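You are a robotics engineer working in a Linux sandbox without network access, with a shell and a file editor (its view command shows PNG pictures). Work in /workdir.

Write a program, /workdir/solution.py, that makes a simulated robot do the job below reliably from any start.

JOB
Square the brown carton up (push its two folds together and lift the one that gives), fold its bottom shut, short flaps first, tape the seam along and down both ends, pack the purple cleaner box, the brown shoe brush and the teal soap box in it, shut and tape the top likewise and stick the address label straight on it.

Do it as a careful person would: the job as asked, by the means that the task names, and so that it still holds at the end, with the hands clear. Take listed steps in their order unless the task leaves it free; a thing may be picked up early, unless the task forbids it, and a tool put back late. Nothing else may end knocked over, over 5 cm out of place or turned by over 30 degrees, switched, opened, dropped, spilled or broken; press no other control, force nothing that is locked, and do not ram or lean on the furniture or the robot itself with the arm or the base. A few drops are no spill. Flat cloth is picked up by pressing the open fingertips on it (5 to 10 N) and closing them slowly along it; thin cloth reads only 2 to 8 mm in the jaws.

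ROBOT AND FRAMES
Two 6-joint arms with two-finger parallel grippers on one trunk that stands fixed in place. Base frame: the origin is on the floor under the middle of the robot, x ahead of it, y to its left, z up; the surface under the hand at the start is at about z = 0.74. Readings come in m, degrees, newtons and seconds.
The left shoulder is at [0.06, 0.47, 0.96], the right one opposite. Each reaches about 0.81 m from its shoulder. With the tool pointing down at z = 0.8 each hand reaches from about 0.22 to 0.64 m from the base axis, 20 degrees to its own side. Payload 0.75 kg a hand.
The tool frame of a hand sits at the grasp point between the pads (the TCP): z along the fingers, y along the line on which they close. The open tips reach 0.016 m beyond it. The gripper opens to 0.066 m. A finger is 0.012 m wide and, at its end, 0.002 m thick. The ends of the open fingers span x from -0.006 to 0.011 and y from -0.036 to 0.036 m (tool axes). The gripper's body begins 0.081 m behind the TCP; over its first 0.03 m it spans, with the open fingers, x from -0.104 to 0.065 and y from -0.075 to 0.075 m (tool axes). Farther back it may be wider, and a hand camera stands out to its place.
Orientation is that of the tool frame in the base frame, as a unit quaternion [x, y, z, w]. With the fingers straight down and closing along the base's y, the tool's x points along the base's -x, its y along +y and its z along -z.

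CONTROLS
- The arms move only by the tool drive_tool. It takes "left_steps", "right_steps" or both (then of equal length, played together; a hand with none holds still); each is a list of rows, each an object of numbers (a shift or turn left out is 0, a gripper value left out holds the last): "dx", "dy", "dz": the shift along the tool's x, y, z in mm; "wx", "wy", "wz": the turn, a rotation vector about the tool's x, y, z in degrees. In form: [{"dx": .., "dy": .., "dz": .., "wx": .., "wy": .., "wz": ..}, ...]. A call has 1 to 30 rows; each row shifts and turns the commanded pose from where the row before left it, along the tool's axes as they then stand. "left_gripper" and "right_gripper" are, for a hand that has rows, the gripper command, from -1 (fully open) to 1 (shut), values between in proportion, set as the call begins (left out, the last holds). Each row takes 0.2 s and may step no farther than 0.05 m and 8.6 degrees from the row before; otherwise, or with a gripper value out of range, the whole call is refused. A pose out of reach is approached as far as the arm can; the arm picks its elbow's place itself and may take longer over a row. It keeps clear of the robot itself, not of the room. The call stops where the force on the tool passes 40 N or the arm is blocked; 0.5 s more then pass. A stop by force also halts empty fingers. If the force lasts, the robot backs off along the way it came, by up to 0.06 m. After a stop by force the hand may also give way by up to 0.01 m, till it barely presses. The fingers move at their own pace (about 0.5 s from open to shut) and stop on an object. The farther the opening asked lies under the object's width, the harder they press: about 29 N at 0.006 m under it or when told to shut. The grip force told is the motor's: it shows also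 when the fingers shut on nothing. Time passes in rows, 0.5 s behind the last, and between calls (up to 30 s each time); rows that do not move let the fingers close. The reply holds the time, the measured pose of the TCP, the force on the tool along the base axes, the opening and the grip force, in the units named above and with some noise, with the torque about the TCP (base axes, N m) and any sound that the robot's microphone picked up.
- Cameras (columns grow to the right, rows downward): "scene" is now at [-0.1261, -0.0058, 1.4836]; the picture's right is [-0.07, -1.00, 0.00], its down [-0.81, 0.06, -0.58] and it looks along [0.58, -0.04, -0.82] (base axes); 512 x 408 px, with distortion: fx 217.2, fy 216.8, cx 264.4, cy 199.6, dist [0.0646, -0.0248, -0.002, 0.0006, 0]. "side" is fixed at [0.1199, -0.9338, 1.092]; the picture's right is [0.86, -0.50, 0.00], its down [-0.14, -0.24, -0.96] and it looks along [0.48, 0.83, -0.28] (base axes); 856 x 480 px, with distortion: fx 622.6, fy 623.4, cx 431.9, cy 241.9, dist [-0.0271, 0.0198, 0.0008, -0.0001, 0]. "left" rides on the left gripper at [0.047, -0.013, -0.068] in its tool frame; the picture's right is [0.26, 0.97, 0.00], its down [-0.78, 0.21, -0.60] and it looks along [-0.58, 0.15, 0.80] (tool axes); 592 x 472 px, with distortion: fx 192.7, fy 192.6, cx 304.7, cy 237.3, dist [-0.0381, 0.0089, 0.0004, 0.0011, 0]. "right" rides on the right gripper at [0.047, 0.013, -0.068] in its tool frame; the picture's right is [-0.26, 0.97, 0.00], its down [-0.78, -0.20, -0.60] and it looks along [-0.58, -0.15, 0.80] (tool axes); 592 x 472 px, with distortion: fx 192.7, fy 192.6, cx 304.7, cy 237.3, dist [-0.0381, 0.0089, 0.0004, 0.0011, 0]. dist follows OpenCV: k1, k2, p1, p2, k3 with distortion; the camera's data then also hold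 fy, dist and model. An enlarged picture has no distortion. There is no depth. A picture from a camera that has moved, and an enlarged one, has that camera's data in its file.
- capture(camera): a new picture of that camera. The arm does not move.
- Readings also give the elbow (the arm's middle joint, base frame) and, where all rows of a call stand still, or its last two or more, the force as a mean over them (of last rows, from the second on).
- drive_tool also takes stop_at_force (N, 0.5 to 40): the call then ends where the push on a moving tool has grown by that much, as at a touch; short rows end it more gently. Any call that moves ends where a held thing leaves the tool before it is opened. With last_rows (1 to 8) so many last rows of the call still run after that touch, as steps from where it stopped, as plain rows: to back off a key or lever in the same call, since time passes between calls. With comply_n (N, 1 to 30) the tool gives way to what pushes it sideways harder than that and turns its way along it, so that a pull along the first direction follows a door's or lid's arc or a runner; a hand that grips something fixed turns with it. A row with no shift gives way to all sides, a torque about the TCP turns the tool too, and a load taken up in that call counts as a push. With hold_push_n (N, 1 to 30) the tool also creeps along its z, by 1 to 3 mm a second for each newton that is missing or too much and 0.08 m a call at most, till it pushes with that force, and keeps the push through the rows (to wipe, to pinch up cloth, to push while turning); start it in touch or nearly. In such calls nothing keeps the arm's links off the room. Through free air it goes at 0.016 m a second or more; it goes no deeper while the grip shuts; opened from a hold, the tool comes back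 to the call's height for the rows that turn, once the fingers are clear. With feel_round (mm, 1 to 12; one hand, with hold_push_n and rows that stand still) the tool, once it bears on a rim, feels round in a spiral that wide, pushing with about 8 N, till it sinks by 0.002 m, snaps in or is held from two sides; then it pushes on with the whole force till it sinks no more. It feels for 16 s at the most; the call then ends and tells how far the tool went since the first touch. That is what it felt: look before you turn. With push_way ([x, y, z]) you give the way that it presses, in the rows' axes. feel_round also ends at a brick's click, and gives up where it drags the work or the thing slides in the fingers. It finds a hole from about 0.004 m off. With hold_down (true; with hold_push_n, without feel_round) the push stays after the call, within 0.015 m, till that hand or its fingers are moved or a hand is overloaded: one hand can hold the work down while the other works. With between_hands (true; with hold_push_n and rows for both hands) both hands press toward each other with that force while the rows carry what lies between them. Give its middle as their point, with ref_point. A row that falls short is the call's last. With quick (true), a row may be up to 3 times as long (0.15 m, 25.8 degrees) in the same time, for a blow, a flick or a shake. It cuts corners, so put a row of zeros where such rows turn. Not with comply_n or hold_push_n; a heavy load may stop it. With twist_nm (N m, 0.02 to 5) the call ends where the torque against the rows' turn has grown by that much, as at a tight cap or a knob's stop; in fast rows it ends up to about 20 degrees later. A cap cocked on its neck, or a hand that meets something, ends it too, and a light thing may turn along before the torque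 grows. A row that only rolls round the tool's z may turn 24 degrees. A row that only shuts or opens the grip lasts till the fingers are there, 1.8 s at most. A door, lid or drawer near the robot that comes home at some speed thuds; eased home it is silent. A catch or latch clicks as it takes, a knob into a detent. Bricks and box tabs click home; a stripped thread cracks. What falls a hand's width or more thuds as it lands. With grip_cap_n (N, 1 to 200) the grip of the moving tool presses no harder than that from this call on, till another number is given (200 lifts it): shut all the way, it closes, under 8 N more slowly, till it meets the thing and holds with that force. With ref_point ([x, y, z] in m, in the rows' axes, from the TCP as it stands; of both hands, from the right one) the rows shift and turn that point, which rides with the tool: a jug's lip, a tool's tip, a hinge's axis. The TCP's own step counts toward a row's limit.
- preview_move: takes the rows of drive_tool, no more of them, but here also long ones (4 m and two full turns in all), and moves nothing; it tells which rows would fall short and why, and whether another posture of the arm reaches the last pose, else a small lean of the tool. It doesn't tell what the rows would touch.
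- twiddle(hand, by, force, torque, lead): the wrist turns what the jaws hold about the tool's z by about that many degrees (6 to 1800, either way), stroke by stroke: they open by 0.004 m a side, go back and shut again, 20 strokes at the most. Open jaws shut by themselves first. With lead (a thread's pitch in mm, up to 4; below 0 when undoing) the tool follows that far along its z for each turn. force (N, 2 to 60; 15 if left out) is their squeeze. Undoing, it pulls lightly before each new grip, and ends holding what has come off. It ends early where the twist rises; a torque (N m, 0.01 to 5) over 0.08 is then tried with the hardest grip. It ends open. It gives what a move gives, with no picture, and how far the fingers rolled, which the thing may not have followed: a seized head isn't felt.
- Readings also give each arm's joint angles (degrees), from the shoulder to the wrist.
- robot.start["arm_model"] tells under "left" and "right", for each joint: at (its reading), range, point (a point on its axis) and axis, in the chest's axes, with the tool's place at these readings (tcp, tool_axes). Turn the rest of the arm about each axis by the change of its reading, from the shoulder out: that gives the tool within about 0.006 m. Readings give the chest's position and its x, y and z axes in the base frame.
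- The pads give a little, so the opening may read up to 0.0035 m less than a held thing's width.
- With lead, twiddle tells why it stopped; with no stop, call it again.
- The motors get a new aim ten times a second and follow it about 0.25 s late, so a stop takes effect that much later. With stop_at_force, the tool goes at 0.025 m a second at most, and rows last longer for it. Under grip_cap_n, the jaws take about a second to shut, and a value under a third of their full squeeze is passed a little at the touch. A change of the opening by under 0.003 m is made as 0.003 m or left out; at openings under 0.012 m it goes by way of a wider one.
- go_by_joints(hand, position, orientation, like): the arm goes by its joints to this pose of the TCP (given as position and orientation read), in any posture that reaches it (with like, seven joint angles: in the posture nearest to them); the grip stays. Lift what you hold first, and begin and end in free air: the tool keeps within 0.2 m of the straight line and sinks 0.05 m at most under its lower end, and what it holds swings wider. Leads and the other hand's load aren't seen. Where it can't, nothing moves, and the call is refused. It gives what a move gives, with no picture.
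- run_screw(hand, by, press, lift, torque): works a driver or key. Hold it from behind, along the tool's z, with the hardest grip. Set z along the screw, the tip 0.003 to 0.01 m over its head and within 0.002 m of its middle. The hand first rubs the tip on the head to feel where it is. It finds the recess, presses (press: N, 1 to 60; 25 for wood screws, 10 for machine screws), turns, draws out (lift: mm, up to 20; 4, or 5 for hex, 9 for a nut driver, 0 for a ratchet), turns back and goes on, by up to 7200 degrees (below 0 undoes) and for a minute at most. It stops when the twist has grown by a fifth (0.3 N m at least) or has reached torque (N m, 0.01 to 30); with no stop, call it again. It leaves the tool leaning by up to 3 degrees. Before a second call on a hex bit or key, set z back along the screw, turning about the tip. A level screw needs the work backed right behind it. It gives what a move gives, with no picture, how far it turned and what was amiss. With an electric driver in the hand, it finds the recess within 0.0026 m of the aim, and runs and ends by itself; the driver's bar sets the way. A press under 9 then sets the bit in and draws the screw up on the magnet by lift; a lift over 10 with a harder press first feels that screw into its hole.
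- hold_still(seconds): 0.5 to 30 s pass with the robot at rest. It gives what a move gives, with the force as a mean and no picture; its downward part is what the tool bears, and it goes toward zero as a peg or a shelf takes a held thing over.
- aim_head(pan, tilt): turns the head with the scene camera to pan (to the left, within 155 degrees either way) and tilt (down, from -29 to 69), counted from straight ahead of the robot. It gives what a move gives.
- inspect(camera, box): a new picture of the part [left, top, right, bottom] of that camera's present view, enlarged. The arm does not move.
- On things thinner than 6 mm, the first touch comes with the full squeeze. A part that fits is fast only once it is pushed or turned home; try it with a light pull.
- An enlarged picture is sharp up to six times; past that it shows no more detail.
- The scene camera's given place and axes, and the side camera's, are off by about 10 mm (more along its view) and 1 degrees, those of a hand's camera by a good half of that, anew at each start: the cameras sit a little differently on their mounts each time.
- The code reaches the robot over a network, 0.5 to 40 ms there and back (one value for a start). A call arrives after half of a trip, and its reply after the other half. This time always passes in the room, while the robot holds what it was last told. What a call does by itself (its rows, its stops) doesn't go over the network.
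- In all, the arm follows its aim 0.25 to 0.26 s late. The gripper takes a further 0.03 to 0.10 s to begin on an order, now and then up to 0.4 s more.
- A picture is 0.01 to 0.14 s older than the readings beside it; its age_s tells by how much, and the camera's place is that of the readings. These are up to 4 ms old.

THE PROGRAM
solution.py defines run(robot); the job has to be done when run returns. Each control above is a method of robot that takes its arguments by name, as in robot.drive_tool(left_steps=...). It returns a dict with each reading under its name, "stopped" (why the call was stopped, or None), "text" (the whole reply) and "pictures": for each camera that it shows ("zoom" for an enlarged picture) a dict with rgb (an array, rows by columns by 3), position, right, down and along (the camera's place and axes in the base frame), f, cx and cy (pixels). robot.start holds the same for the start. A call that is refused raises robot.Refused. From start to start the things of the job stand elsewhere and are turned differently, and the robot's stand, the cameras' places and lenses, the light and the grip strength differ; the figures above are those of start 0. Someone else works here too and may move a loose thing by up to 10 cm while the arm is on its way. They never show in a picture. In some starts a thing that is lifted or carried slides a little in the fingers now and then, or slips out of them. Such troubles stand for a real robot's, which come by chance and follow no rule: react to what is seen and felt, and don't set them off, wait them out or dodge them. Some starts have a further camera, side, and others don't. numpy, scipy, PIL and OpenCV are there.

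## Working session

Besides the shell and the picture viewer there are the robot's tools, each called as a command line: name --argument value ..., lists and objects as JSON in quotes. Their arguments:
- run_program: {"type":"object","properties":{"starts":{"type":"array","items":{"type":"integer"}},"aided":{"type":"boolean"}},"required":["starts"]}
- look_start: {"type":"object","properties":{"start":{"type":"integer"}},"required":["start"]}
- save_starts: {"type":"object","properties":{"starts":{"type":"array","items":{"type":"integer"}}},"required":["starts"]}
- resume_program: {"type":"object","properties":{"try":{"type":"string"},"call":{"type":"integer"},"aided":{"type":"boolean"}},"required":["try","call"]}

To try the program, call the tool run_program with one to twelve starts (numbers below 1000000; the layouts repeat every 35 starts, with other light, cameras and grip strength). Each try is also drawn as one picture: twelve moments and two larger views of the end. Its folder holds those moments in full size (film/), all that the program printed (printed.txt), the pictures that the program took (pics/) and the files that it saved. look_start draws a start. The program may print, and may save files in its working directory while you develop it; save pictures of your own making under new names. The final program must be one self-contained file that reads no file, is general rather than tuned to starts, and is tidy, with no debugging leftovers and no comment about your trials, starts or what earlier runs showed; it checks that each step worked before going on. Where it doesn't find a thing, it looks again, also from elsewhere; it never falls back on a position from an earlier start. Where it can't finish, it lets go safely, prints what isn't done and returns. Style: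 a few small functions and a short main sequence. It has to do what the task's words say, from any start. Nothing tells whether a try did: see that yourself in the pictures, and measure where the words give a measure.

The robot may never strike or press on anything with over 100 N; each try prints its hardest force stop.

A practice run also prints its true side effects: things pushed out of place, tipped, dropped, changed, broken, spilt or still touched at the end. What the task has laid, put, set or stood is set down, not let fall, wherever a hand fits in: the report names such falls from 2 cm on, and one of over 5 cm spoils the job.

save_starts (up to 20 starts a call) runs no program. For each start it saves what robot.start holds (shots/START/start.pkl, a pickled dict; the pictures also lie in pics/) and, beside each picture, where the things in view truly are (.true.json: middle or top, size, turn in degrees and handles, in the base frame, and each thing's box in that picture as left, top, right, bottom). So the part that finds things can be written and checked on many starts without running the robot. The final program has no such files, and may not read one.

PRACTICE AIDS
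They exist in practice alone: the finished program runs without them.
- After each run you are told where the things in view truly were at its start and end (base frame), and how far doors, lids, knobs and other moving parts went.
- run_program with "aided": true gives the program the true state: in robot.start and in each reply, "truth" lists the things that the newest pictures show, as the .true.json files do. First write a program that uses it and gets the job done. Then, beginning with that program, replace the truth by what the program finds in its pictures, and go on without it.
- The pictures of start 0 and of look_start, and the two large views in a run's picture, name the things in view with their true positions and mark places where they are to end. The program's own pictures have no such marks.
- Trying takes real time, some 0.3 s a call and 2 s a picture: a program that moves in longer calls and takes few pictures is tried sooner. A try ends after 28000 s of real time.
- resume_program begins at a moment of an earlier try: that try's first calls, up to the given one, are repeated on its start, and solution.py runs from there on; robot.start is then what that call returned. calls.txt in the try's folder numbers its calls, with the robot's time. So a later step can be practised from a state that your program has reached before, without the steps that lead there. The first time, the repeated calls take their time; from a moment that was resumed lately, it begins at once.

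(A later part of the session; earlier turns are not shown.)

```bash
cd /workdir; cat src/e_eyes.py src/f_calibrate.py src/g_job.py
```

```text
# ------------------------------------------------------------------ finding things

FINGER = {side: np.array([(x, side * y, z) for z, xs, ys in ((.016, (-.0013, .0087), (0,)),
                                                             (-.014, (-.012, .0137), (.002, .014)))
                          for x in xs for y in ys]) + vec(0, side * OPEN / 2, 0) for side in (1, -1)}


def middle_of(thing):
    corners = np.vstack(thing.solids())
    return (corners.min(0) + corners.max(0)) / 2


def votes_for(view, thing):
    contra = [kind for kind in thing.background if kind not in thing.colours]
    return view.votes(thing.colours, contra, .004 * view.scale(middle_of(thing)))


def ringed(view, thing):
    """A template that is +1 on the thing's silhouette and -1 on a ring round it."""
    mask = view.outline(thing.solids())
    return 2.0 * mask - cv2.dilate(mask, disc(min(.009 * view.scale(middle_of(thing)), 15)))


def fitted(view, guess):
    """The thing near this guess whose silhouette fits the picture best."""
    votes, names = votes_for(view, guess), ("x", "y", "yaw") + guess.loose
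    start = vec(*(getattr(guess, name) for name in names))

    def thing(values):
        return replace(guess, **dict(zip(names, values.tolist())))

    def score(values):
        return view.score(votes, thing(values).solids()) - 3 * np.abs(values - start)[3:].sum()

    return thing(climb(score, start, (.006, .006, 3) + (8,) * len(guess.loose)))


def searched(view, guess, reach):
    """The best place and yaw for a thing within this distance of the guess."""
    votes, middle, found = votes_for(view, guess), middle_of(guess), []
    for yaw in guess.yaws:
        thing = replace(guess, yaw=yaw)
        shift, score = best_shift(votes, ringed(view, thing), min(reach * view.scale(middle), 400))
        found.append((score, thing.moved(view.on_level(view.project(middle) + shift, middle[2]) - middle)))
    best = [fitted(view, thing) for _, thing in sorted(found, key=lambda item: -item[0])[:2]]
    return max(best, key=lambda thing: agreement(view, thing))


def agreement(view, thing):
    """1 where the picture shows just this silhouette, near 0 or below where it does not bear it out."""
    votes, template = votes_for(view, thing), ringed(view, thing)
    pixels = view.project(np.vstack(thing.solids()))
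    inside, ring = votes[template > 0], votes[template < 0]
    if (pixels < 0).any() or (pixels > view.size).any() or not len(ring) or (inside > 0).mean() < .3:
        return -1.0
    return 1 - 4 * (inside < 0).sum() / (inside != 0).sum() - 1.5 * (ring > 0).mean()


def fingertips(view, pose, reach):
    """Those of the two open fingertips that show clearly: each one's place in the tool's frame, and its pixel."""
    votes = np.where(view.kind == DARK, 1, -1).astype(np.float32)
    tips = {side: FINGER[side][:2].mean(0) for side in FINGER}
    scale, templates = view.scale(pose[0]), {}
    for side, tip in tips.items():
        window = np.zeros(view.kind.shape, np.uint8)
        cv2.circle(window, np.int32(view.project(pose[0] + pose[1] @ tip)).tolist(), int(.015 * scale), 1, -1)
        templates[side] = window * (2.0 * view.outline([FINGER[side] @ pose[1].T + pose[0]]) - 1)
    rough, _ = best_shift(votes, sum(templates.values()), reach * scale)
    found = []
    for side, template in templates.items():
        shift, score = best_shift(votes, np.roll(template, rough[::-1].astype(int), (0, 1)), .007 * scale)
        if score > .8 * np.abs(template).sum():
            found.append((tips[side], view.project(pose[0] + pose[1] @ tips[side]) + rough + shift))
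    return found


def mount_of(reply, hand):
    """The pose of a hand's camera in the tool's frame."""
    view, R = View(reply["pictures"][hand]), Rotation.from_quat(reply[f"{hand}_orientation"]).as_matrix()
    return R.T @ (view.origin - reply[f"{hand}_position"]), R.T @ view.axes


class Eyes:
    """The head camera, held still, and the cameras on the hands."""

    def __init__(self, rig):
        self.rig, self.robot, self.fix = rig, rig.robot, np.zeros(6)
        self.mount = {hand: mount_of(rig.robot.start, hand) for hand in SIDE}
        self.robot.aim_head(pan=0, tilt=52)
        self.whole = View(self.robot.capture(camera="scene")["pictures"]["scene"])

    def look(self, point, radius):
        """An enlarged picture of the surroundings of a point."""
        whole = self.whole
        half = whole.size * min(.5, radius * whole.scale(point) / whole.size[0])
        middle = np.clip(whole.project(point), half, whole.size - half)
        reply = self.robot.inspect(camera="scene", box=np.r_[middle - half, middle + half].astype(int).tolist())
        return View(reply["pictures"]["zoom"], whole.white).corrected(self.fix)

    def from_hand(self, hand):
        view, (p, R) = View(self.robot.capture(camera=hand)["pictures"][hand], self.whole.white), self.rig.pose(hand)
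        view.origin, view.axes = p + R @ self.mount[hand][0], R @ self.mount[hand][1]
        return view

    def views(self, thing):
        """Pictures that may show a thing: a close one, a wide one, and what the hands see."""
        radius = np.ptp(np.vstack(thing.solids()), axis=0).max() * .65 + .11
        yield self.look(middle_of(thing), radius)
        yield self.look(middle_of(thing), .55)
        for hand in SIDE:
            yield self.from_hand(hand)

    def find(self, guess, reach=.3):
        """The thing as it is now; it is looked for where it was, then all round, then from the hands."""
        for number, view in enumerate(self.views(guess)):
            thing = fitted(view, guess)
            if agreement(view, thing) < .7:
                thing = max(thing, searched(view, guess, reach), key=lambda t: agreement(view, t))
            if agreement(view, thing) > .45:
                closer = next(self.views(thing)) if number else view
                again = fitted(closer, thing)
                return again if agreement(closer, again) > .45 else thing
        raise Failed(f"the {guess.name} is not to be seen")


def gun_in_tool(sag, skew, *shift):
    """The gun's pose in the tool's frame, once it has sagged about the jaws' axis and slewed between them."""
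    axes = rot_y(-sag) @ rot_x(180) @ rot_z(-skew)
    return vec(*shift) - axes @ GUN_GRIP, axes


def held_gun(view, pose):
    """The place of the roller and the gun's axes in the tool's frame, as the hand's camera shows them."""
    reddish = (view.hue[..., 0] > .2) & (view.hue.sum(2) > .17) & (view.light > .06)
    red = np.where(reddish, 1, -1).astype(np.float32)
    whole = np.maximum(red, view.votes((TAPE,), (MAT, PALE)))

    def parts(values, *solids):
        p, R = gun_in_tool(*values)
        return [(solid @ R.T + p) @ pose[1].T + pose[0] for solid in solids]

    def score(values):
        return view.score(red, parts(values, HANDLE, HUB)) + .3 * view.score(whole, parts(values, ROLL))

    rough = sorted(itertools.product(range(0, 61, 5), (-5, 3, 11), (-.01, .005, .02), (0,), (.006,)), key=score)
    best = max((climb(score, start, (2, 2, .003, .001, .002)) for start in rough[-4:]), key=score)
    if view.score(red, parts(best, HANDLE, HUB)) < .6 * view.outline(parts(best, HANDLE, HUB)).sum():
        raise Failed("the tape gun does not sit right in the hand")
    p, R = gun_in_tool(*best)
    return p + R @ ROLLER, R


# ------------------------------------------------------------------ calibration

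SHOWN = [   # fingertip x, y, z and the tool's azimuth, tilt and roll for the left hand; the right one mirrors it
    (.27, .20, .93, -120, 85, -45), (.36, .09, .90, -100, 55, 0), (.28, .09, .91, -100, 30, 75),
    (.24, .15, 1.04, 180, 15, -45), (.39, .21, .90, 140, 30, 150), (.40, .15, .90, 180, 20, -165),
    (.26, .10, 1.03, -150, 20, -150), (.30, .22, .91, -70, 40, -105), (.25, .20, 1.0, -10, 85, 150)]
SPREAD = np.r_[.007, .007, .01, 1, 1, 1, (1, 1, 1, 2.5, 1.5, 3.5) * 2]    # of the camera's and the joints' errors


def shown_pose(hand, x, y, z, azimuth, tilt, roll):
    toward = heading(SIDE[hand] * azimuth)[0]
    return by_tip(vec(x, SIDE[hand] * y, z), frame(tilted(toward, tilt), -toward) @ rot_z(SIDE[hand] * roll))


def errors_from(sightings):
    """The errors of the head camera and of the joints that best explain where the fingertips were seen."""
    def misses(x):
        errors = x * SPREAD
        offsets, result = {LEFT: errors[6:12], RIGHT: errors[12:]}, []
        for hand, joints, tip, pixel, view in sightings:
            p, R = forward(hand, joints + offsets[hand])
            result.append((view.corrected(errors[:6]).project(p + R @ tip) - pixel) / view.scale(p) / .001)
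        return np.concatenate(result)

    x = np.zeros(len(SPREAD))
    for softness in (20, 5, 2, 2):
        weights = np.repeat(1 / np.sqrt(1 + (misses(x).reshape(-1, 2) ** 2).sum(1) / softness ** 2), 2)
        x = least_squares(lambda x: np.r_[misses(x) * weights, x], x, method="lm", max_nfev=80).x
    return x * SPREAD


def calibrate_mount(eyes, hand):
    """Finds how a hand's camera sits, from where it sees the fingertips."""
    view, (p, R) = eyes.from_hand(hand), eyes.rig.pose(hand)
    tips = fingertips(view, (p, R), .015)
    if len(tips) == 2:
        def misses(by):
            return np.concatenate([view.project(p + R @ (tip - by)) - pixel for tip, pixel in tips] + [by / .005])

        eyes.mount[hand] = shifted(eyes.mount[hand], least_squares(misses, np.zeros(3)).x)


def calibrate(rig, eyes):
    """Shows the open fingertips to the head camera in some postures and corrects the camera and the arms."""
    sightings = []
    for place in SHOWN:
        rig.swing({hand: shown_pose(hand, *place) for hand in SIDE})
        for hand, arm in rig.arms.items():
            view = eyes.look(rig.pose(hand)[0], .12)
            sightings += [(hand, arm.reading(rig.reply), tip, pixel, view)
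                          for tip, pixel in fingertips(view, rig.pose(hand), .035)]
    if len(sightings) < 12:
        raise Failed("the fingertips are not to be seen")
    errors = errors_from(sightings)
    eyes.fix = errors[:6]
    for arm, offset in zip(rig.arms.values(), (errors[6:12], errors[12:])):
        arm.joints, arm.offset = arm.joints + offset - arm.offset, offset


# ------------------------------------------------------------------ the table and what stands on it

class Job:
    """The robot, and what is known of the things."""

    def __init__(self, robot):
        self.robot, self.rig = robot, Rig(robot)
        self.eyes = Eyes(self.rig)
        self.edge = self.clutter = self.label = self.gun = self.carton = None
        self.goods = {}                     # those that still lie on the table
        self.put_back = None                # how to be rid of what the hands hold

    def find_carton(self, guess=None):
        self.carton = self.eyes.find(guess or self.carton)
        return self.carton

    def approach(self, thing, hover, **how):
        """Brings the hands to hover(thing) and returns the thing as seen then; follows it if it was moved."""
        for _ in range(4):
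            self.rig.swing(hover(thing), **how)
            before, thing = thing, self.eyes.find(thing)
            if thing.is_at(before, .012, 8):
                return thing
        raise Failed(f"the {thing.name} does not stay put")

    def obstacles(self, but):
        """Points on everything on the table but this thing."""
        carton = self.carton.flat() if isinstance(self.carton, Sleeve) else self.carton
        things = [thing for thing in (carton, *self.goods.values()) if thing.name != but.name]
        return np.vstack([self.clutter, self.label.with_feeder(), *(thing.points() for thing in things)])


def front_edge(view):
    """The x at which the table begins: there the picture gets bright."""
    xs = np.arange(.17, .42, .003)
    light = view.sample(view.light, cuboid(xs, np.arange(-.5, .1, .02), (TABLE,)))
    level = np.percentile(light.reshape(len(xs), -1), 25, axis=1)
    return xs[2:-2][np.argmax(level[4:] - level[:-4])]


def clutter_in(view, edge):
    """Points over those parts of the left side of the table that are not bare."""
    covered = cv2.morphologyEx(1 - np.isin(view.kind, (MAT, PALE)).astype(np.uint8), cv2.MORPH_OPEN, disc(3))
    grid = cuboid(np.arange(edge + .02, .66, .01), np.arange(.2, .8, .01), (TABLE,))
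    return grid[(view.sample(covered, grid) > 0) & np.isin(view.sample(view.kind, grid), (TEAL, DARK, TAPE, RED))]


def survey(job):
    rig, eyes = job.rig, job.eyes
    calibrate_mount(eyes, RIGHT)
    for hand in SIDE:
        rig.jump(hand, REST[hand])
    rig.grip(dict.fromkeys(SIDE, OPEN))
    calibrate_mount(eyes, RIGHT)
    calibrate(rig, eyes)
    rig.swing(REST)
    left, middle, right = (eyes.look(vec(.45, y, TABLE), .44) for y in (.45, .1, -.33))
    job.edge = front_edge(right)
    job.clutter = clutter_in(left, job.edge) + UP * .04
    job.label = eyes.find(searched(middle, Label(.57, .1, 0), .25))
    job.goods = {good.name: eyes.find(searched(middle, good, .3)) for good in (CLEANER, BRUSH, SOAP)}
    job.gun = eyes.find(searched(right, Gun(.45, -.45, 0), .3))
    job.find_carton(searched(right, Sleeve(.45, -.15, -90), .3))


def squaring_spot(job):
    """Where the flat carton lies well for both hands, clear of the gun."""
    gun = job.gun.points()
    for y in np.arange(-.11, .1, .01):
        spot = Sleeve(job.edge + .105, y, -90)
        hand = at_fold(spot, RIGHT, 35, .28, -.005)
        if spot.flat().distance(gun) > .025 and hand_clearance(hand, OPEN, gun) > .015:
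            break
    return spot


def work_spot(job, legs):
    """Where the carton stands on its top flaps or on its bottom: in reach of both hands, clear of the feeder."""
    obstacles = np.vstack([job.obstacles(job.carton), job.gun.points()])
    grip, axes = gun_in_tool(40, 0, 0, 0, .006)

    def margin(box):
        turning = spit(box, box.middle - TABLE, 0, .08) if legs else spit(box, .054, 180, .08)
        left = [turning[LEFT], spit(box, .195, 90, .066)[LEFT], folding(box, 100)[LEFT]]
        left += [on_long_flaps(box)[LEFT]] if legs else [packing_pose(box, good) for good in (CLEANER, SOAP)]
        right = [rolling(box, (grip + axes @ ROLLER, axes), *place) for place in ((.116, .026, 0), (-.14, .02, 68))]
        gun_lane = Thing(*box.at(.135)[:2], box.yaw, (.1, .08, 0))
        return min(.025, *(spare_reach(LEFT, pose) for pose in left), *(spare_reach(RIGHT, pose) for pose in right),
                   *(hand_clearance(pose, OPEN, obstacles) for pose in turning.values()), box.distance(obstacles) - .005,
                   legs + min(gun_lane.distance(obstacles), hand_clearance(label_pinch(job.label), .03, box.points())))

    yaws = np.arange(-12, np.interp(job.edge, (.23, .33), (-25, -34)), -4)
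    spots = [Box(job.edge + .108, y, yaw, legs=legs) for y in np.arange(-.11, .02, .02) for yaw in yaws]
    return max(spots, key=lambda box: margin(box) - abs(box.yaw + 20) * 2e-4 - abs(box.y + .05 + .03 * legs) * .02)
```

```bash
cd /workdir; cat src/h_goods.py src/i_erect.py src/j_fold.py
```

```text
# ------------------------------------------------------------------ the goods

PACKING = {     # its place along and across the carton; the hand's lean and shift along it, and its tilt to the side
    CLEANER.name: ((0, -.041), (15, 0), 15),
    BRUSH.name: ((-.048, .017), (0, .016), 0),
    SOAP.name: ((.056, .017), (28, -.012), 0)}
CARRY = .15


def holding(good, lean, shift, tilt=0):
    """The left hand across one of the goods."""
    u = heading(good.yaw)[0]
    tips = good.at(shift, 0, TABLE + (.016 if good.size[2] > .04 else .006 + .008 * sin(lean)))
    return by_tip(tips, turn(-u * tilt) @ frame(tilted(u, lean), -u))


def opening_for(good):
    return min(good.size[1] + .018, OPEN)


def grasp_room(good, hold, obstacles):
    """The clearance of the open hand on its way down to this grasp; below 0 if it can't be had."""
    pose = holding(good, *hold)
    if not reachable(LEFT, pose) or not reachable(LEFT, leaning(LEFT, shifted(pose, UP * CARRY))):
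        return -1.0
    return min(hand_clearance(shifted(pose, UP * up), opening_for(good), obstacles) for up in (0, .025, .05))


def best_grasp(job, good, holds):
    """Of these holds, taken from either end, the first with enough room: its room, the thing so turned, the hold."""
    obstacles = job.obstacles(good)
    ends = [replace(good, yaw=wrap(good.yaw + 45 + half) - 45) for half in (0, 180)]
    ends.sort(key=lambda end: abs(end.yaw + 45))
    return max(((min(grasp_room(end, hold, obstacles), .005), end, hold) for hold in holds for end in ends),
               key=lambda grasp: grasp[0])


def any_grasp(job, good):
    shifts = (0, good.size[0] / 4, -good.size[0] / 4)
    return best_grasp(job, good, [(lean, shift) for shift in shifts for lean in (0, 15, 28)])


def take_good(job, good, choose):
    """Picks a thing up with the grasp that choose(thing) gives; returns the thing as it lay, and the hold."""
    rig = job.rig

    def hover(thing):
        _, end, hold = choose(thing)
        return raised({LEFT: holding(end, *hold)}, .11)

    job.goods[good.name] = job.approach(good, hover, jaws={LEFT: opening_for(good)})
    clearance, good, hold = choose(job.goods[good.name])
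    if clearance < 0:
        raise Failed(f"there is no room for the hand round the {good.name}")
    grasp = {LEFT: holding(good, *hold)}
    rig.swing(raised(grasp, .045), settle=True)
    rig.move(grasp, step=.015, settle=True)
    rig.take([LEFT], good.size[1] * .55, good.size[1] + .006)
    job.put_back = lambda: set_down(job, good, grasp)
    rig.move(raised(grasp, .04), raised(grasp, CARRY), step=.03)
    return good, hold


def set_down(job, good, place, slack=.018):
    rig = job.rig
    rig.swing(raised(place, CARRY))
    rig.move(raised(place, .035), step=.025, settle=True)
    rig.move(place, step=.006)
    if not rig.holds() or rig.lag(LEFT) > .02:
        raise Failed(f"the {good.name} did not get to its place")
    job.put_back = None
    rig.grip({LEFT: min(rig.width(LEFT) + slack, OPEN)})
    rig.move(backed(place, .05), raised(backed(place, .09), .07), step=.03)


def parking_spot(job, good, hold):
    """A free place to the left of the work, from which the thing can be taken for packing."""
    obstacles = job.obstacles(good)
    left_hand = Thing(*squaring_spot(job).at(-.21)[:2], 0, (.13, .21, 0))
    places = itertools.product(np.arange(job.edge + .05, .58, .02), np.arange(.26, .76, .01), (0, -90, 90))
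    for x, y, yaw in sorted(places, key=lambda p: math.hypot(p[0] - .4, p[1] - .25) + abs(p[2] + 45) / 3000):
        spot = replace(good, x=x, y=y, yaw=yaw)
        points = spot.points()
        if (np.all(points.min(0)[:2] > (job.edge + .025, .24)) and left_hand.distance(points) > 0
                and spot.distance(obstacles) > .03
                and min(grasp_room(spot, how, obstacles) for how in (hold, PACKING[good.name][1])) > .008):
            return spot
    raise Failed(f"there is no free place for the {good.name}")


def draw_out(job, good):
    """Draws a thing that the jaws can't get round away from the label feeder, with a fingertip on its top."""
    rig, away = job.rig, -heading(job.label.yaw)[0]

    def on_top(thing):
        return {LEFT: leaning(LEFT, by_tip(thing.at(z=TABLE + thing.size[2]), frame(tilted(-away, 13), away)))}

    good = job.approach(good, lambda thing: raised(backed(on_top(thing), .09), away * .02), jaws={LEFT: 0})
    rig.move(backed(on_top(good), .02), step=.02, settle=True)
    pressed = raised(on_top(good), rig.touch(on_top(good))[LEFT])
    drawn = raised(pressed, away * (.035 + good.size[0] / 2))
    rig.move(pushing(pressed, -7 * UP), pushing(drawn, -7 * UP), step=.01)
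    rig.move(raised(drawn, .12))
    job.goods[good.name] = job.eyes.find(good.moved(away * .05))


def park(job, name):
    good = job.goods[name] = job.eyes.find(job.goods[name])
    if any_grasp(job, good)[0] < .002:
        draw_out(job, good)
    good, hold = take_good(job, job.goods[name], lambda thing: any_grasp(job, thing))
    spot = parking_spot(job, good, hold)
    set_down(job, good, raised({LEFT: holding(spot, *hold)}, .001))
    job.goods[name] = spot


def clear_table(job):
    """Moves the goods out of the way of the carton, the most accessible first."""
    waiting = list(job.goods)
    while waiting:
        name = max(waiting, key=lambda name: any_grasp(job, job.goods[name])[0])
        attempt(job, park, name)
        waiting.remove(name)


def packing_pose(box, good):
    (along, across), hold, tilt = PACKING[good.name]
    spot = replace(good, x=box.at(along, across)[0], y=box.at(along, across)[1], yaw=box.yaw)
    return shifted(holding(spot, *hold, tilt), UP * (.01 + .02 * sin(tilt)))


def pack(job, name):
    hold = PACKING[name][1]
    job.goods[name] = job.eyes.find(job.goods[name])
    if best_grasp(job, job.goods[name], [hold])[0] < .002:
        park(job, name)
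    good, _ = take_good(job, job.goods[name], lambda thing: best_grasp(job, thing, [hold]))
    job.rig.move(raised({LEFT: job.rig.goal(LEFT)}, .05))
    set_down(job, good, {LEFT: leaning(LEFT, packing_pose(job.find_carton(), good), .598)}, slack=.009)
    del job.goods[name]


# ------------------------------------------------------------------ squaring the carton and standing it up

def both(pose_of):
    return {hand: pose_of(hand) for hand in SIDE}


def pressing_flat(sleeve):
    u, v = heading(sleeve.yaw)
    return {RIGHT: leaning(RIGHT, by_tip(sleeve.at(.085, 0, TABLE + .013), frame(-UP, -v)))}


def slide_flat(job):
    """Slides the flat carton to where both folds are free, with the open fingertips pressed on it."""
    rig, spot = job.rig, squaring_spot(job)
    for _ in range(4):
        if job.find_carton().is_at(spot, .012, 5):
            return
        sleeve = job.approach(job.carton, lambda s: raised(pressing_flat(s), .1), jaws={RIGHT: OPEN})
        clear_of_feeder = replace(sleeve.toward(spot, .3), x=spot.x + (sleeve.x - spot.x) * .3)
        rig.move(raised(pressing_flat(sleeve), .025))
        lift = rig.touch(pressing_flat(sleeve))[RIGHT]
        rig.move(*(pushing(raised(pressing_flat(s), lift), -10 * UP) for s in (sleeve, clear_of_feeder, spot)), step=.015)
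        rig.move(raised(pressing_flat(spot), .14))
        job.carton = spot
    if not job.find_carton().is_at(spot, .025, 10):
        raise Failed("the flat carton does not slide to its place")


def at_fold(sleeve, hand, tilt, along, height):
    """The shut left fingers, or the lower of the open right ones, pointing at a fold of the lying carton."""
    u, v = heading(sleeve.yaw)
    R = frame(tilted(SIDE[hand] * u, tilt), -v)
    return by_tip(sleeve.at(along, 0, TABLE + height) + R[:, 1] * (OPEN / 2 if hand == RIGHT else 0), R)


def shearing(sleeve, shear, lift, slack=0.0):
    """The left hand as a stop at one fold, and the right one on the arc of the fold that gives."""
    tilt, along, height = (np.interp(shear, (18, 40, 60, 90, 100, 108, 124), values) for values in (
        (40, 40, 45, 62, 62, 62, 62), (-.104, -.109, -.114, -.114, -.12, -.17, -.28),
        (.002, .002, .004, .03, .03, .07, .14)))
    radius, press = np.interp(shear, (15, 60), (.15, .146)) + slack, np.interp(shear, (15, 40, 70), (.01, .006, .002))
    return {LEFT: at_fold(sleeve, LEFT, tilt, along - slack, height + lift[LEFT]),
            RIGHT: at_fold(sleeve, RIGHT, 35, HALF_LENGTH + radius * cos(shear) - press,
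                           .004 + radius * sin(shear) + lift[RIGHT])}


def beside_folds(sleeve, height):
    return {LEFT: at_fold(sleeve, LEFT, 40, -.128, height), RIGHT: at_fold(sleeve, RIGHT, 35, .278, height)}


def square_up(job):
    """Pushes the folds together, lifts the right one, and bends the carton past square, as it springs back."""
    rig = job.rig
    if job.find_carton(replace(job.carton, shear=job.carton.shear + 1)).shear < 12:
        job.carton = replace(job.carton, shear=2)
        slide_flat(job)
    sleeve = job.approach(job.carton, lambda s: beside_folds(s, .1), jaws={LEFT: 0, RIGHT: OPEN})
    rig.move(beside_folds(sleeve, .025))
    lift, first = rig.touch(beside_folds(sleeve, 0)), min(sleeve.shear, 80)
    rig.move(beside_folds(sleeve, .012 + .15 * sin(first - 2)) | {LEFT: beside_folds(sleeve, .01)[LEFT]}, step=.02)
    rig.move(shearing(sleeve, first, lift, .02), step=.015, settle=True)
    rig.move(*(shearing(sleeve, first + more, lift) for more in (0, 5, 10, 16, 23)), step=.007)
    if rig.lag(LEFT) + rig.lag(RIGHT) > .026:
        raise Failed("the folds do not give")
    job.carton = replace(sleeve, shear=60)
    rig.move(*(shearing(sleeve, shear, lift) for shear in range(36, 141, 8) if shear > first + 23), step=.018)
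    rig.wait(12)
    rig.move(*({RIGHT: shearing(sleeve, shear, lift, slack)[RIGHT]} for shear, slack in (
        (128, .014), (115, .024), (100, .03), (85, .04), (65, .09))), step=.025)
    if not 80 < job.find_carton(replace(sleeve, shear=90)).shear < 104:
        raise Failed("the carton is not square")


def pinching(pivot, yaw, upright, dip, back=0.0):
    """Both hands on the short bottom flaps of the carton, turned up so far about the far edge of its front wall."""
    u, v, up = (rot_z(yaw) @ rot_x(-upright)).T
    middle, way = pivot - v * (HALF_TUBE + .095 + back) + up * .079, v * cos(dip) - up * sin(dip)
    return both(lambda hand: by_tip(middle - SIDE[hand] * u * .112, frame(way + SIDE[hand] * u * .2, -up)))


def far_edge(sleeve):
    return sleeve.at(HALF_WIDTH * cos(sleeve.shear), HALF_TUBE)


def standing(sleeve, spot, dip, part):
    """The hands part of the way to standing the carton at this spot; it rocks upright from there."""
    pivot = far_edge(sleeve) * (1 - part) + spot.at(0, -.079) * part + UP * .025
    return pinching(pivot, sleeve.toward(spot, part).yaw, 79 * part, dip)


def best_dip(sleeve, spot):
    """How steeply the hands are to point down: enough to keep off the robot's platform, and within their reach."""
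    def margin(dip):
        ends = pinching(far_edge(sleeve), sleeve.yaw, 0, dip, .035), raised(standing(sleeve, spot, dip, 1), .045)
        return min(.006, *(min(off_platform(pose), spare_reach(hand, pose)) for end in ends for hand, pose in end.items()))

    return max(range(24, 66, 2), key=margin)


def stand_up(job):
    """Stands the carton on its top flaps."""
    rig, spot = job.rig, Box(job.edge + .105, -.01, -90)

    def before_flaps(sleeve, back):
        return pinching(far_edge(sleeve), sleeve.yaw, 0, best_dip(sleeve, spot), back)

    rig.move({hand: shifted(pose, UP * max(0, 1.0 - pose[0][2])) for hand, pose in rig.goals().items()})
    sleeve = job.approach(job.carton, lambda s: raised(before_flaps(s, .035), .15), jaws=dict.fromkeys(SIDE, .04))
    rig.move(before_flaps(sleeve, .035), settle=True)
    rig.move(before_flaps(sleeve, 0), step=.012, settle=True)
    rig.take(SIDE, .001, .008)
    dip = best_dip(sleeve, spot)
    path = [standing(sleeve, spot, dip, part) for part in np.linspace(0, 1, 7)]
    job.put_back = lambda: rig.move(path[0], raised(path[0], -.02), step=.02)
    rig.move(*path, step=.025, settle=True)
    rig.move(raised(path[-1], -.025), step=.005)
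    job.put_back = None
    rig.grip(dict.fromkeys(SIDE, .04))
    rig.move(raised(path[-1], .045), step=.02)
    job.find_carton(spot)


# ------------------------------------------------------------------ folding, turning and opening the flaps

SHORT, LONG = {LEFT: "near", RIGHT: "far"}, {LEFT: "left", RIGHT: "right"}


def cradle(box, flap, angle, radius, off, tilt):
    """The upper of two open fingers on a flap; the lower one is outside the wall."""
    point, inward = box.on_flap(flap, angle, radius, off)
    x = np.cross(UP, inward)
    return by_tip(point - (inward * cos(tilt) + UP * sin(tilt)) * OPEN / 2, frame(tilted(inward, tilt), -x * np.sign(x[0])))


def outward(box, waypoint, by, flaps=LONG):
    """A waypoint with each hand shifted away from its flap's side of the carton."""
    return {hand: shifted(pose, -box.on_flap(flaps[hand], 0, 0, 0)[1] * by) for hand, pose in waypoint.items()}


def creasing(box, angle):
    radius, off, tilt = (np.interp(angle, (0, 60, 90, 120, 152), values) for values in (
        (.052, .045, .042, .045, .054), (.005, .005, .001, -.003, -.014), (40, 37, 35, 31, 27)))
    return both(lambda hand: cradle(box, SHORT[hand], angle, radius, off, tilt))


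def crease_bottom(job):
    """Folds both short flaps far into the carton at once, so that they stay shut and it does not tip."""
    rig = job.rig
    rig.move(outward(job.carton, rig.goals(), .05, SHORT), jaws=dict.fromkeys(SIDE, OPEN))
    box = job.approach(job.carton, lambda b: raised(outward(b, creasing(b, -15), .025, SHORT), .06))
    rig.move(creasing(box, -15), settle=True)
    rig.move(*(creasing(box, angle) for angle in np.linspace(0, 152, 9)), step=.015)
    jammed = max(map(rig.lag, SIDE)) > .03
    rig.wait(9)
    out = creasing(box, 90)
    rig.move(creasing(box, 130), creasing(box, 100), raised(out, .03), raised(outward(box, out, .04, SHORT), .14),
             step=.03)
    job.find_carton(replace(box, near=95, far=95))
    if jammed:
        raise Failed("the short flaps did not fold in")


def on_long_flaps(box):
    """Both hands pinching the upright long flaps from above."""
    u = heading(box.yaw)[0]
    return {LEFT: by_tip(box.at(-.05, .077, box.middle + .096), frame(tilted(u, 32), -u)),
            RIGHT: by_tip(box.at(.05, -.077, box.middle + .096), frame(-UP, u))}


def turn_to_work(job):
    """Carries the carton to the work spot and turns its seam to where the gun can follow it."""
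    rig, spot = job.rig, work_spot(job, legs=True)
    if job.find_carton().is_at(spot, .015, 7):
        return
    box = job.approach(job.carton, lambda b: raised(on_long_flaps(b), .06), jaws=dict.fromkeys(SIDE, .04), settle=True)
    rig.move(on_long_flaps(box), step=.02, settle=True)
    rig.take(SIDE, .001, .008)
    job.put_back = lambda: rig.move(raised(rig.goals(), -.015), step=.006)
    rig.move(*(raised(on_long_flaps(box.toward(spot, part)), .018) for part in np.linspace(0, 1, 8)), step=.025,
             settle=True)
    rig.move(raised(on_long_flaps(spot), .001), step=.006)
    job.put_back = None
    rig.grip(dict.fromkeys(SIDE, .04))
    rig.move(raised(on_long_flaps(spot), .06), step=.025)
    if not job.find_carton(box.toward(spot, 1)).is_at(spot, .025, 10):
        raise Failed("the carton is not at the work spot")


def folding(box, angle, hands=SIDE, radius=None):
    """The hands on the long flaps; at 90 and beyond they hold them shut."""
    radius = radius or np.interp(angle, (20, 70), (.058, .04))
    off = np.interp(angle, (90, 100), (.005, -.012))
    return {hand: cradle(box, LONG[hand], min(angle, 90), radius, off, np.interp(angle, (0, 70), (45, 38)))
            for hand in hands}


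def hold_shut(job, box):
    """Presses both long flaps shut; then the right hand leaves and the left one stays."""
    rig = job.rig
    rig.move(folding(box, 75), folding(box, 90), folding(box, 100), step=.01)
    if max(map(rig.lag, SIDE)) > .026:
        raise Failed("the long flaps do not shut")
    rig.wait(5)
    rig.move(folding(box, 70, [RIGHT]), folding(box, 30, [RIGHT], .09), backed(folding(box, 30, [RIGHT], .09), .06))
    job.find_carton(replace(box, near=90, far=90, left=90, right=50))


def shut_bottom(job):
    rig = job.rig
    rig.move(outward(job.carton, rig.goals(), .05), jaws=dict.fromkeys(SIDE, OPEN))
    box = job.approach(job.carton, lambda b: folding(b, -30, radius=.15))
    rig.move(folding(box, -18), settle=True)
    rig.move(*(folding(box, angle) for angle in (5, 20, 40, 60)), step=.013)
    hold_shut(job, box)


def spit(box, height, angle, half):
    """Both open hands end-on against the long walls, with the carton turned over by this angle."""
    w = heading(box.yaw)[1]
    middle = box.at(z=TABLE + height) - turn(-w * angle) @ UP * .016

    def pose(hand):
        x = turn(-w * (angle + 15 * SIDE[hand])) @ UP
        lean = 11 * x[2]
        return by_tip(middle + SIDE[hand] * w * half, frame(-SIDE[hand] * w * cos(lean) - x * sin(lean), x))

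    return both(pose)


def turn_over(job):
    """Squeezes the carton between the hands and rolls it onto its taped bottom."""
    rig, spot, height = job.rig, work_spot(job, legs=False), job.carton.middle - TABLE
    box = job.approach(job.carton, lambda b: spit(b, height + .1, 0, .115), jaws=dict.fromkeys(SIDE, OPEN))
    rig.move(spit(box, height, 0, .1), settle=True)
    rig.move(spit(box, height, 0, .066), step=.006)
    angles = np.linspace(0, 180, 13)
    heights = np.interp(angles, (0, 25, 110, 145, 180), (.145, .195, .195, .16, .09))
    rig.move(*(spit(box.toward(spot, min(1, angle / 70)), height, angle, .066) for angle, height in zip(angles, heights)),
             step=.02)
    rig.move(spit(spot, .07, 180, .066), step=.015)
    rig.move(spit(spot, .054, 180, .066), step=.004)
    rig.move(spit(spot, .056, 180, .092), spit(spot, .13, 180, .098), spit(spot, .2, 180, .12), step=.025)
    job.find_carton(spot)


def spreading(box, angle):
    def pose(hand):
        point, inward = box.on_flap(LONG[hand], angle, .05, np.interp(angle, (-50, 0), (-.006, -.036)))
        return by_tip(point - SIDE[hand] * heading(box.yaw)[0] * .02, frame(tilted(inward, 20), inward))

    return both(pose)


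def open_top(job):
    """Bends both long top flaps outward, to let the hand in."""
    rig = job.rig
    box = job.approach(job.carton, lambda b: raised(spreading(b, 0), .07), jaws=dict.fromkeys(SIDE, 0))
    rig.move(spreading(box, 0), settle=True)
    rig.move(*(spreading(box, angle) for angle in np.linspace(0, -95, 8)), step=.018)
    rig.wait(3)
    rig.move(spreading(box, -60), raised(spreading(box, -50), .12))
    rig.swing({RIGHT: (vec(.3, box.y - .3, 1.0), DOWN)})
    box = job.find_carton(replace(box, left=-45, right=-45))
    if max(box.left, box.right) > -25:
        raise Failed("the long flaps did not stay open")


def on_short_flaps(box, angle):
    """The shut fingers on the short top flaps, each hand leaning to its own side."""
    w, off = heading(box.yaw)[1], np.interp(angle, (60, 115), (.005, -.002))

    def pose(hand, tilt, off):
        point, inward = box.on_flap(SHORT[hand], angle, .052, off)
        x = SIDE[hand] * w
        return leaning(hand, by_tip(point, frame(tilted(inward, tilt) * cos(20) - x * sin(20), x)))

    return {LEFT: pose(LEFT, np.interp(angle, (0, 90), (35, 28)), off),
            RIGHT: pose(RIGHT, 0, off + np.interp(angle, (0, 60), (.008, 0)))}


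def crease_top(job):
    rig = job.rig
    box = job.approach(job.carton, lambda b: raised(outward(b, on_short_flaps(b, -15), .02, SHORT), .06),
                       jaws=dict.fromkeys(SIDE, 0))
    rig.move(on_short_flaps(box, -15), settle=True)
    rig.move(*(on_short_flaps(box, angle) for angle in np.linspace(0, 115, 7)), step=.015)
    rig.wait(6)
    rig.move(on_short_flaps(box, 90), raised(on_short_flaps(box, 80), .06), step=.03)
    box = job.find_carton(replace(box, near=68, far=68))
    if min(box.near, box.far) < 35:
        raise Failed("the short flaps did not fold in")


def wedge(box):
    """The open right hand holding both short top flaps down: one with its far tip, one with its near finger."""
    u, w = heading(box.yaw)
    R = turn(u * 8) @ frame(tilted(u, 28), w)
    pose = by_tip(box.at(.055, -.025, box.middle + .044) - R[:, 1] * np.sign(R[:, 1] @ u) * OPEN / 2, R)
    return {RIGHT: rolled_within(RIGHT, pose, -163, 0)}


def shut_top(job):
    """Folds the left long flap over the short ones while they are held down, then the right one."""
    rig, box = job.rig, job.find_carton()
    rig.move(outward(box, outward(box, raised(rig.goals(), .02), .04), .02, SHORT))
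    rig.swing(folding(box, -55, [LEFT], .17), jaws={LEFT: OPEN})
    box = job.approach(box, lambda b: raised(wedge(b), .07), jaws={RIGHT: OPEN})
    rig.move(folding(box, -72, [LEFT], .11) | raised(wedge(box), .04), settle=True)
    rig.move(raised(wedge(box), -.006), step=.008)
    rig.move(*(folding(box, angle, [LEFT]) for angle in (-60, -40, -20, 0, 20, 40, 55)), step=.016)
    rig.move(*(outward(box, backed(wedge(box), back), out) for back, out in ((.06, .01), (.13, .05))), step=.025)
    rig.swing(folding(box, -45, [RIGHT], .17))
    rig.move(folding(box, -72, [RIGHT], .11))
    rig.move(*(folding(box, angle, [RIGHT]) for angle in (-60, -40, -20, 0, 20, 40, 55)), step=.02)
    hold_shut(job, box)
```

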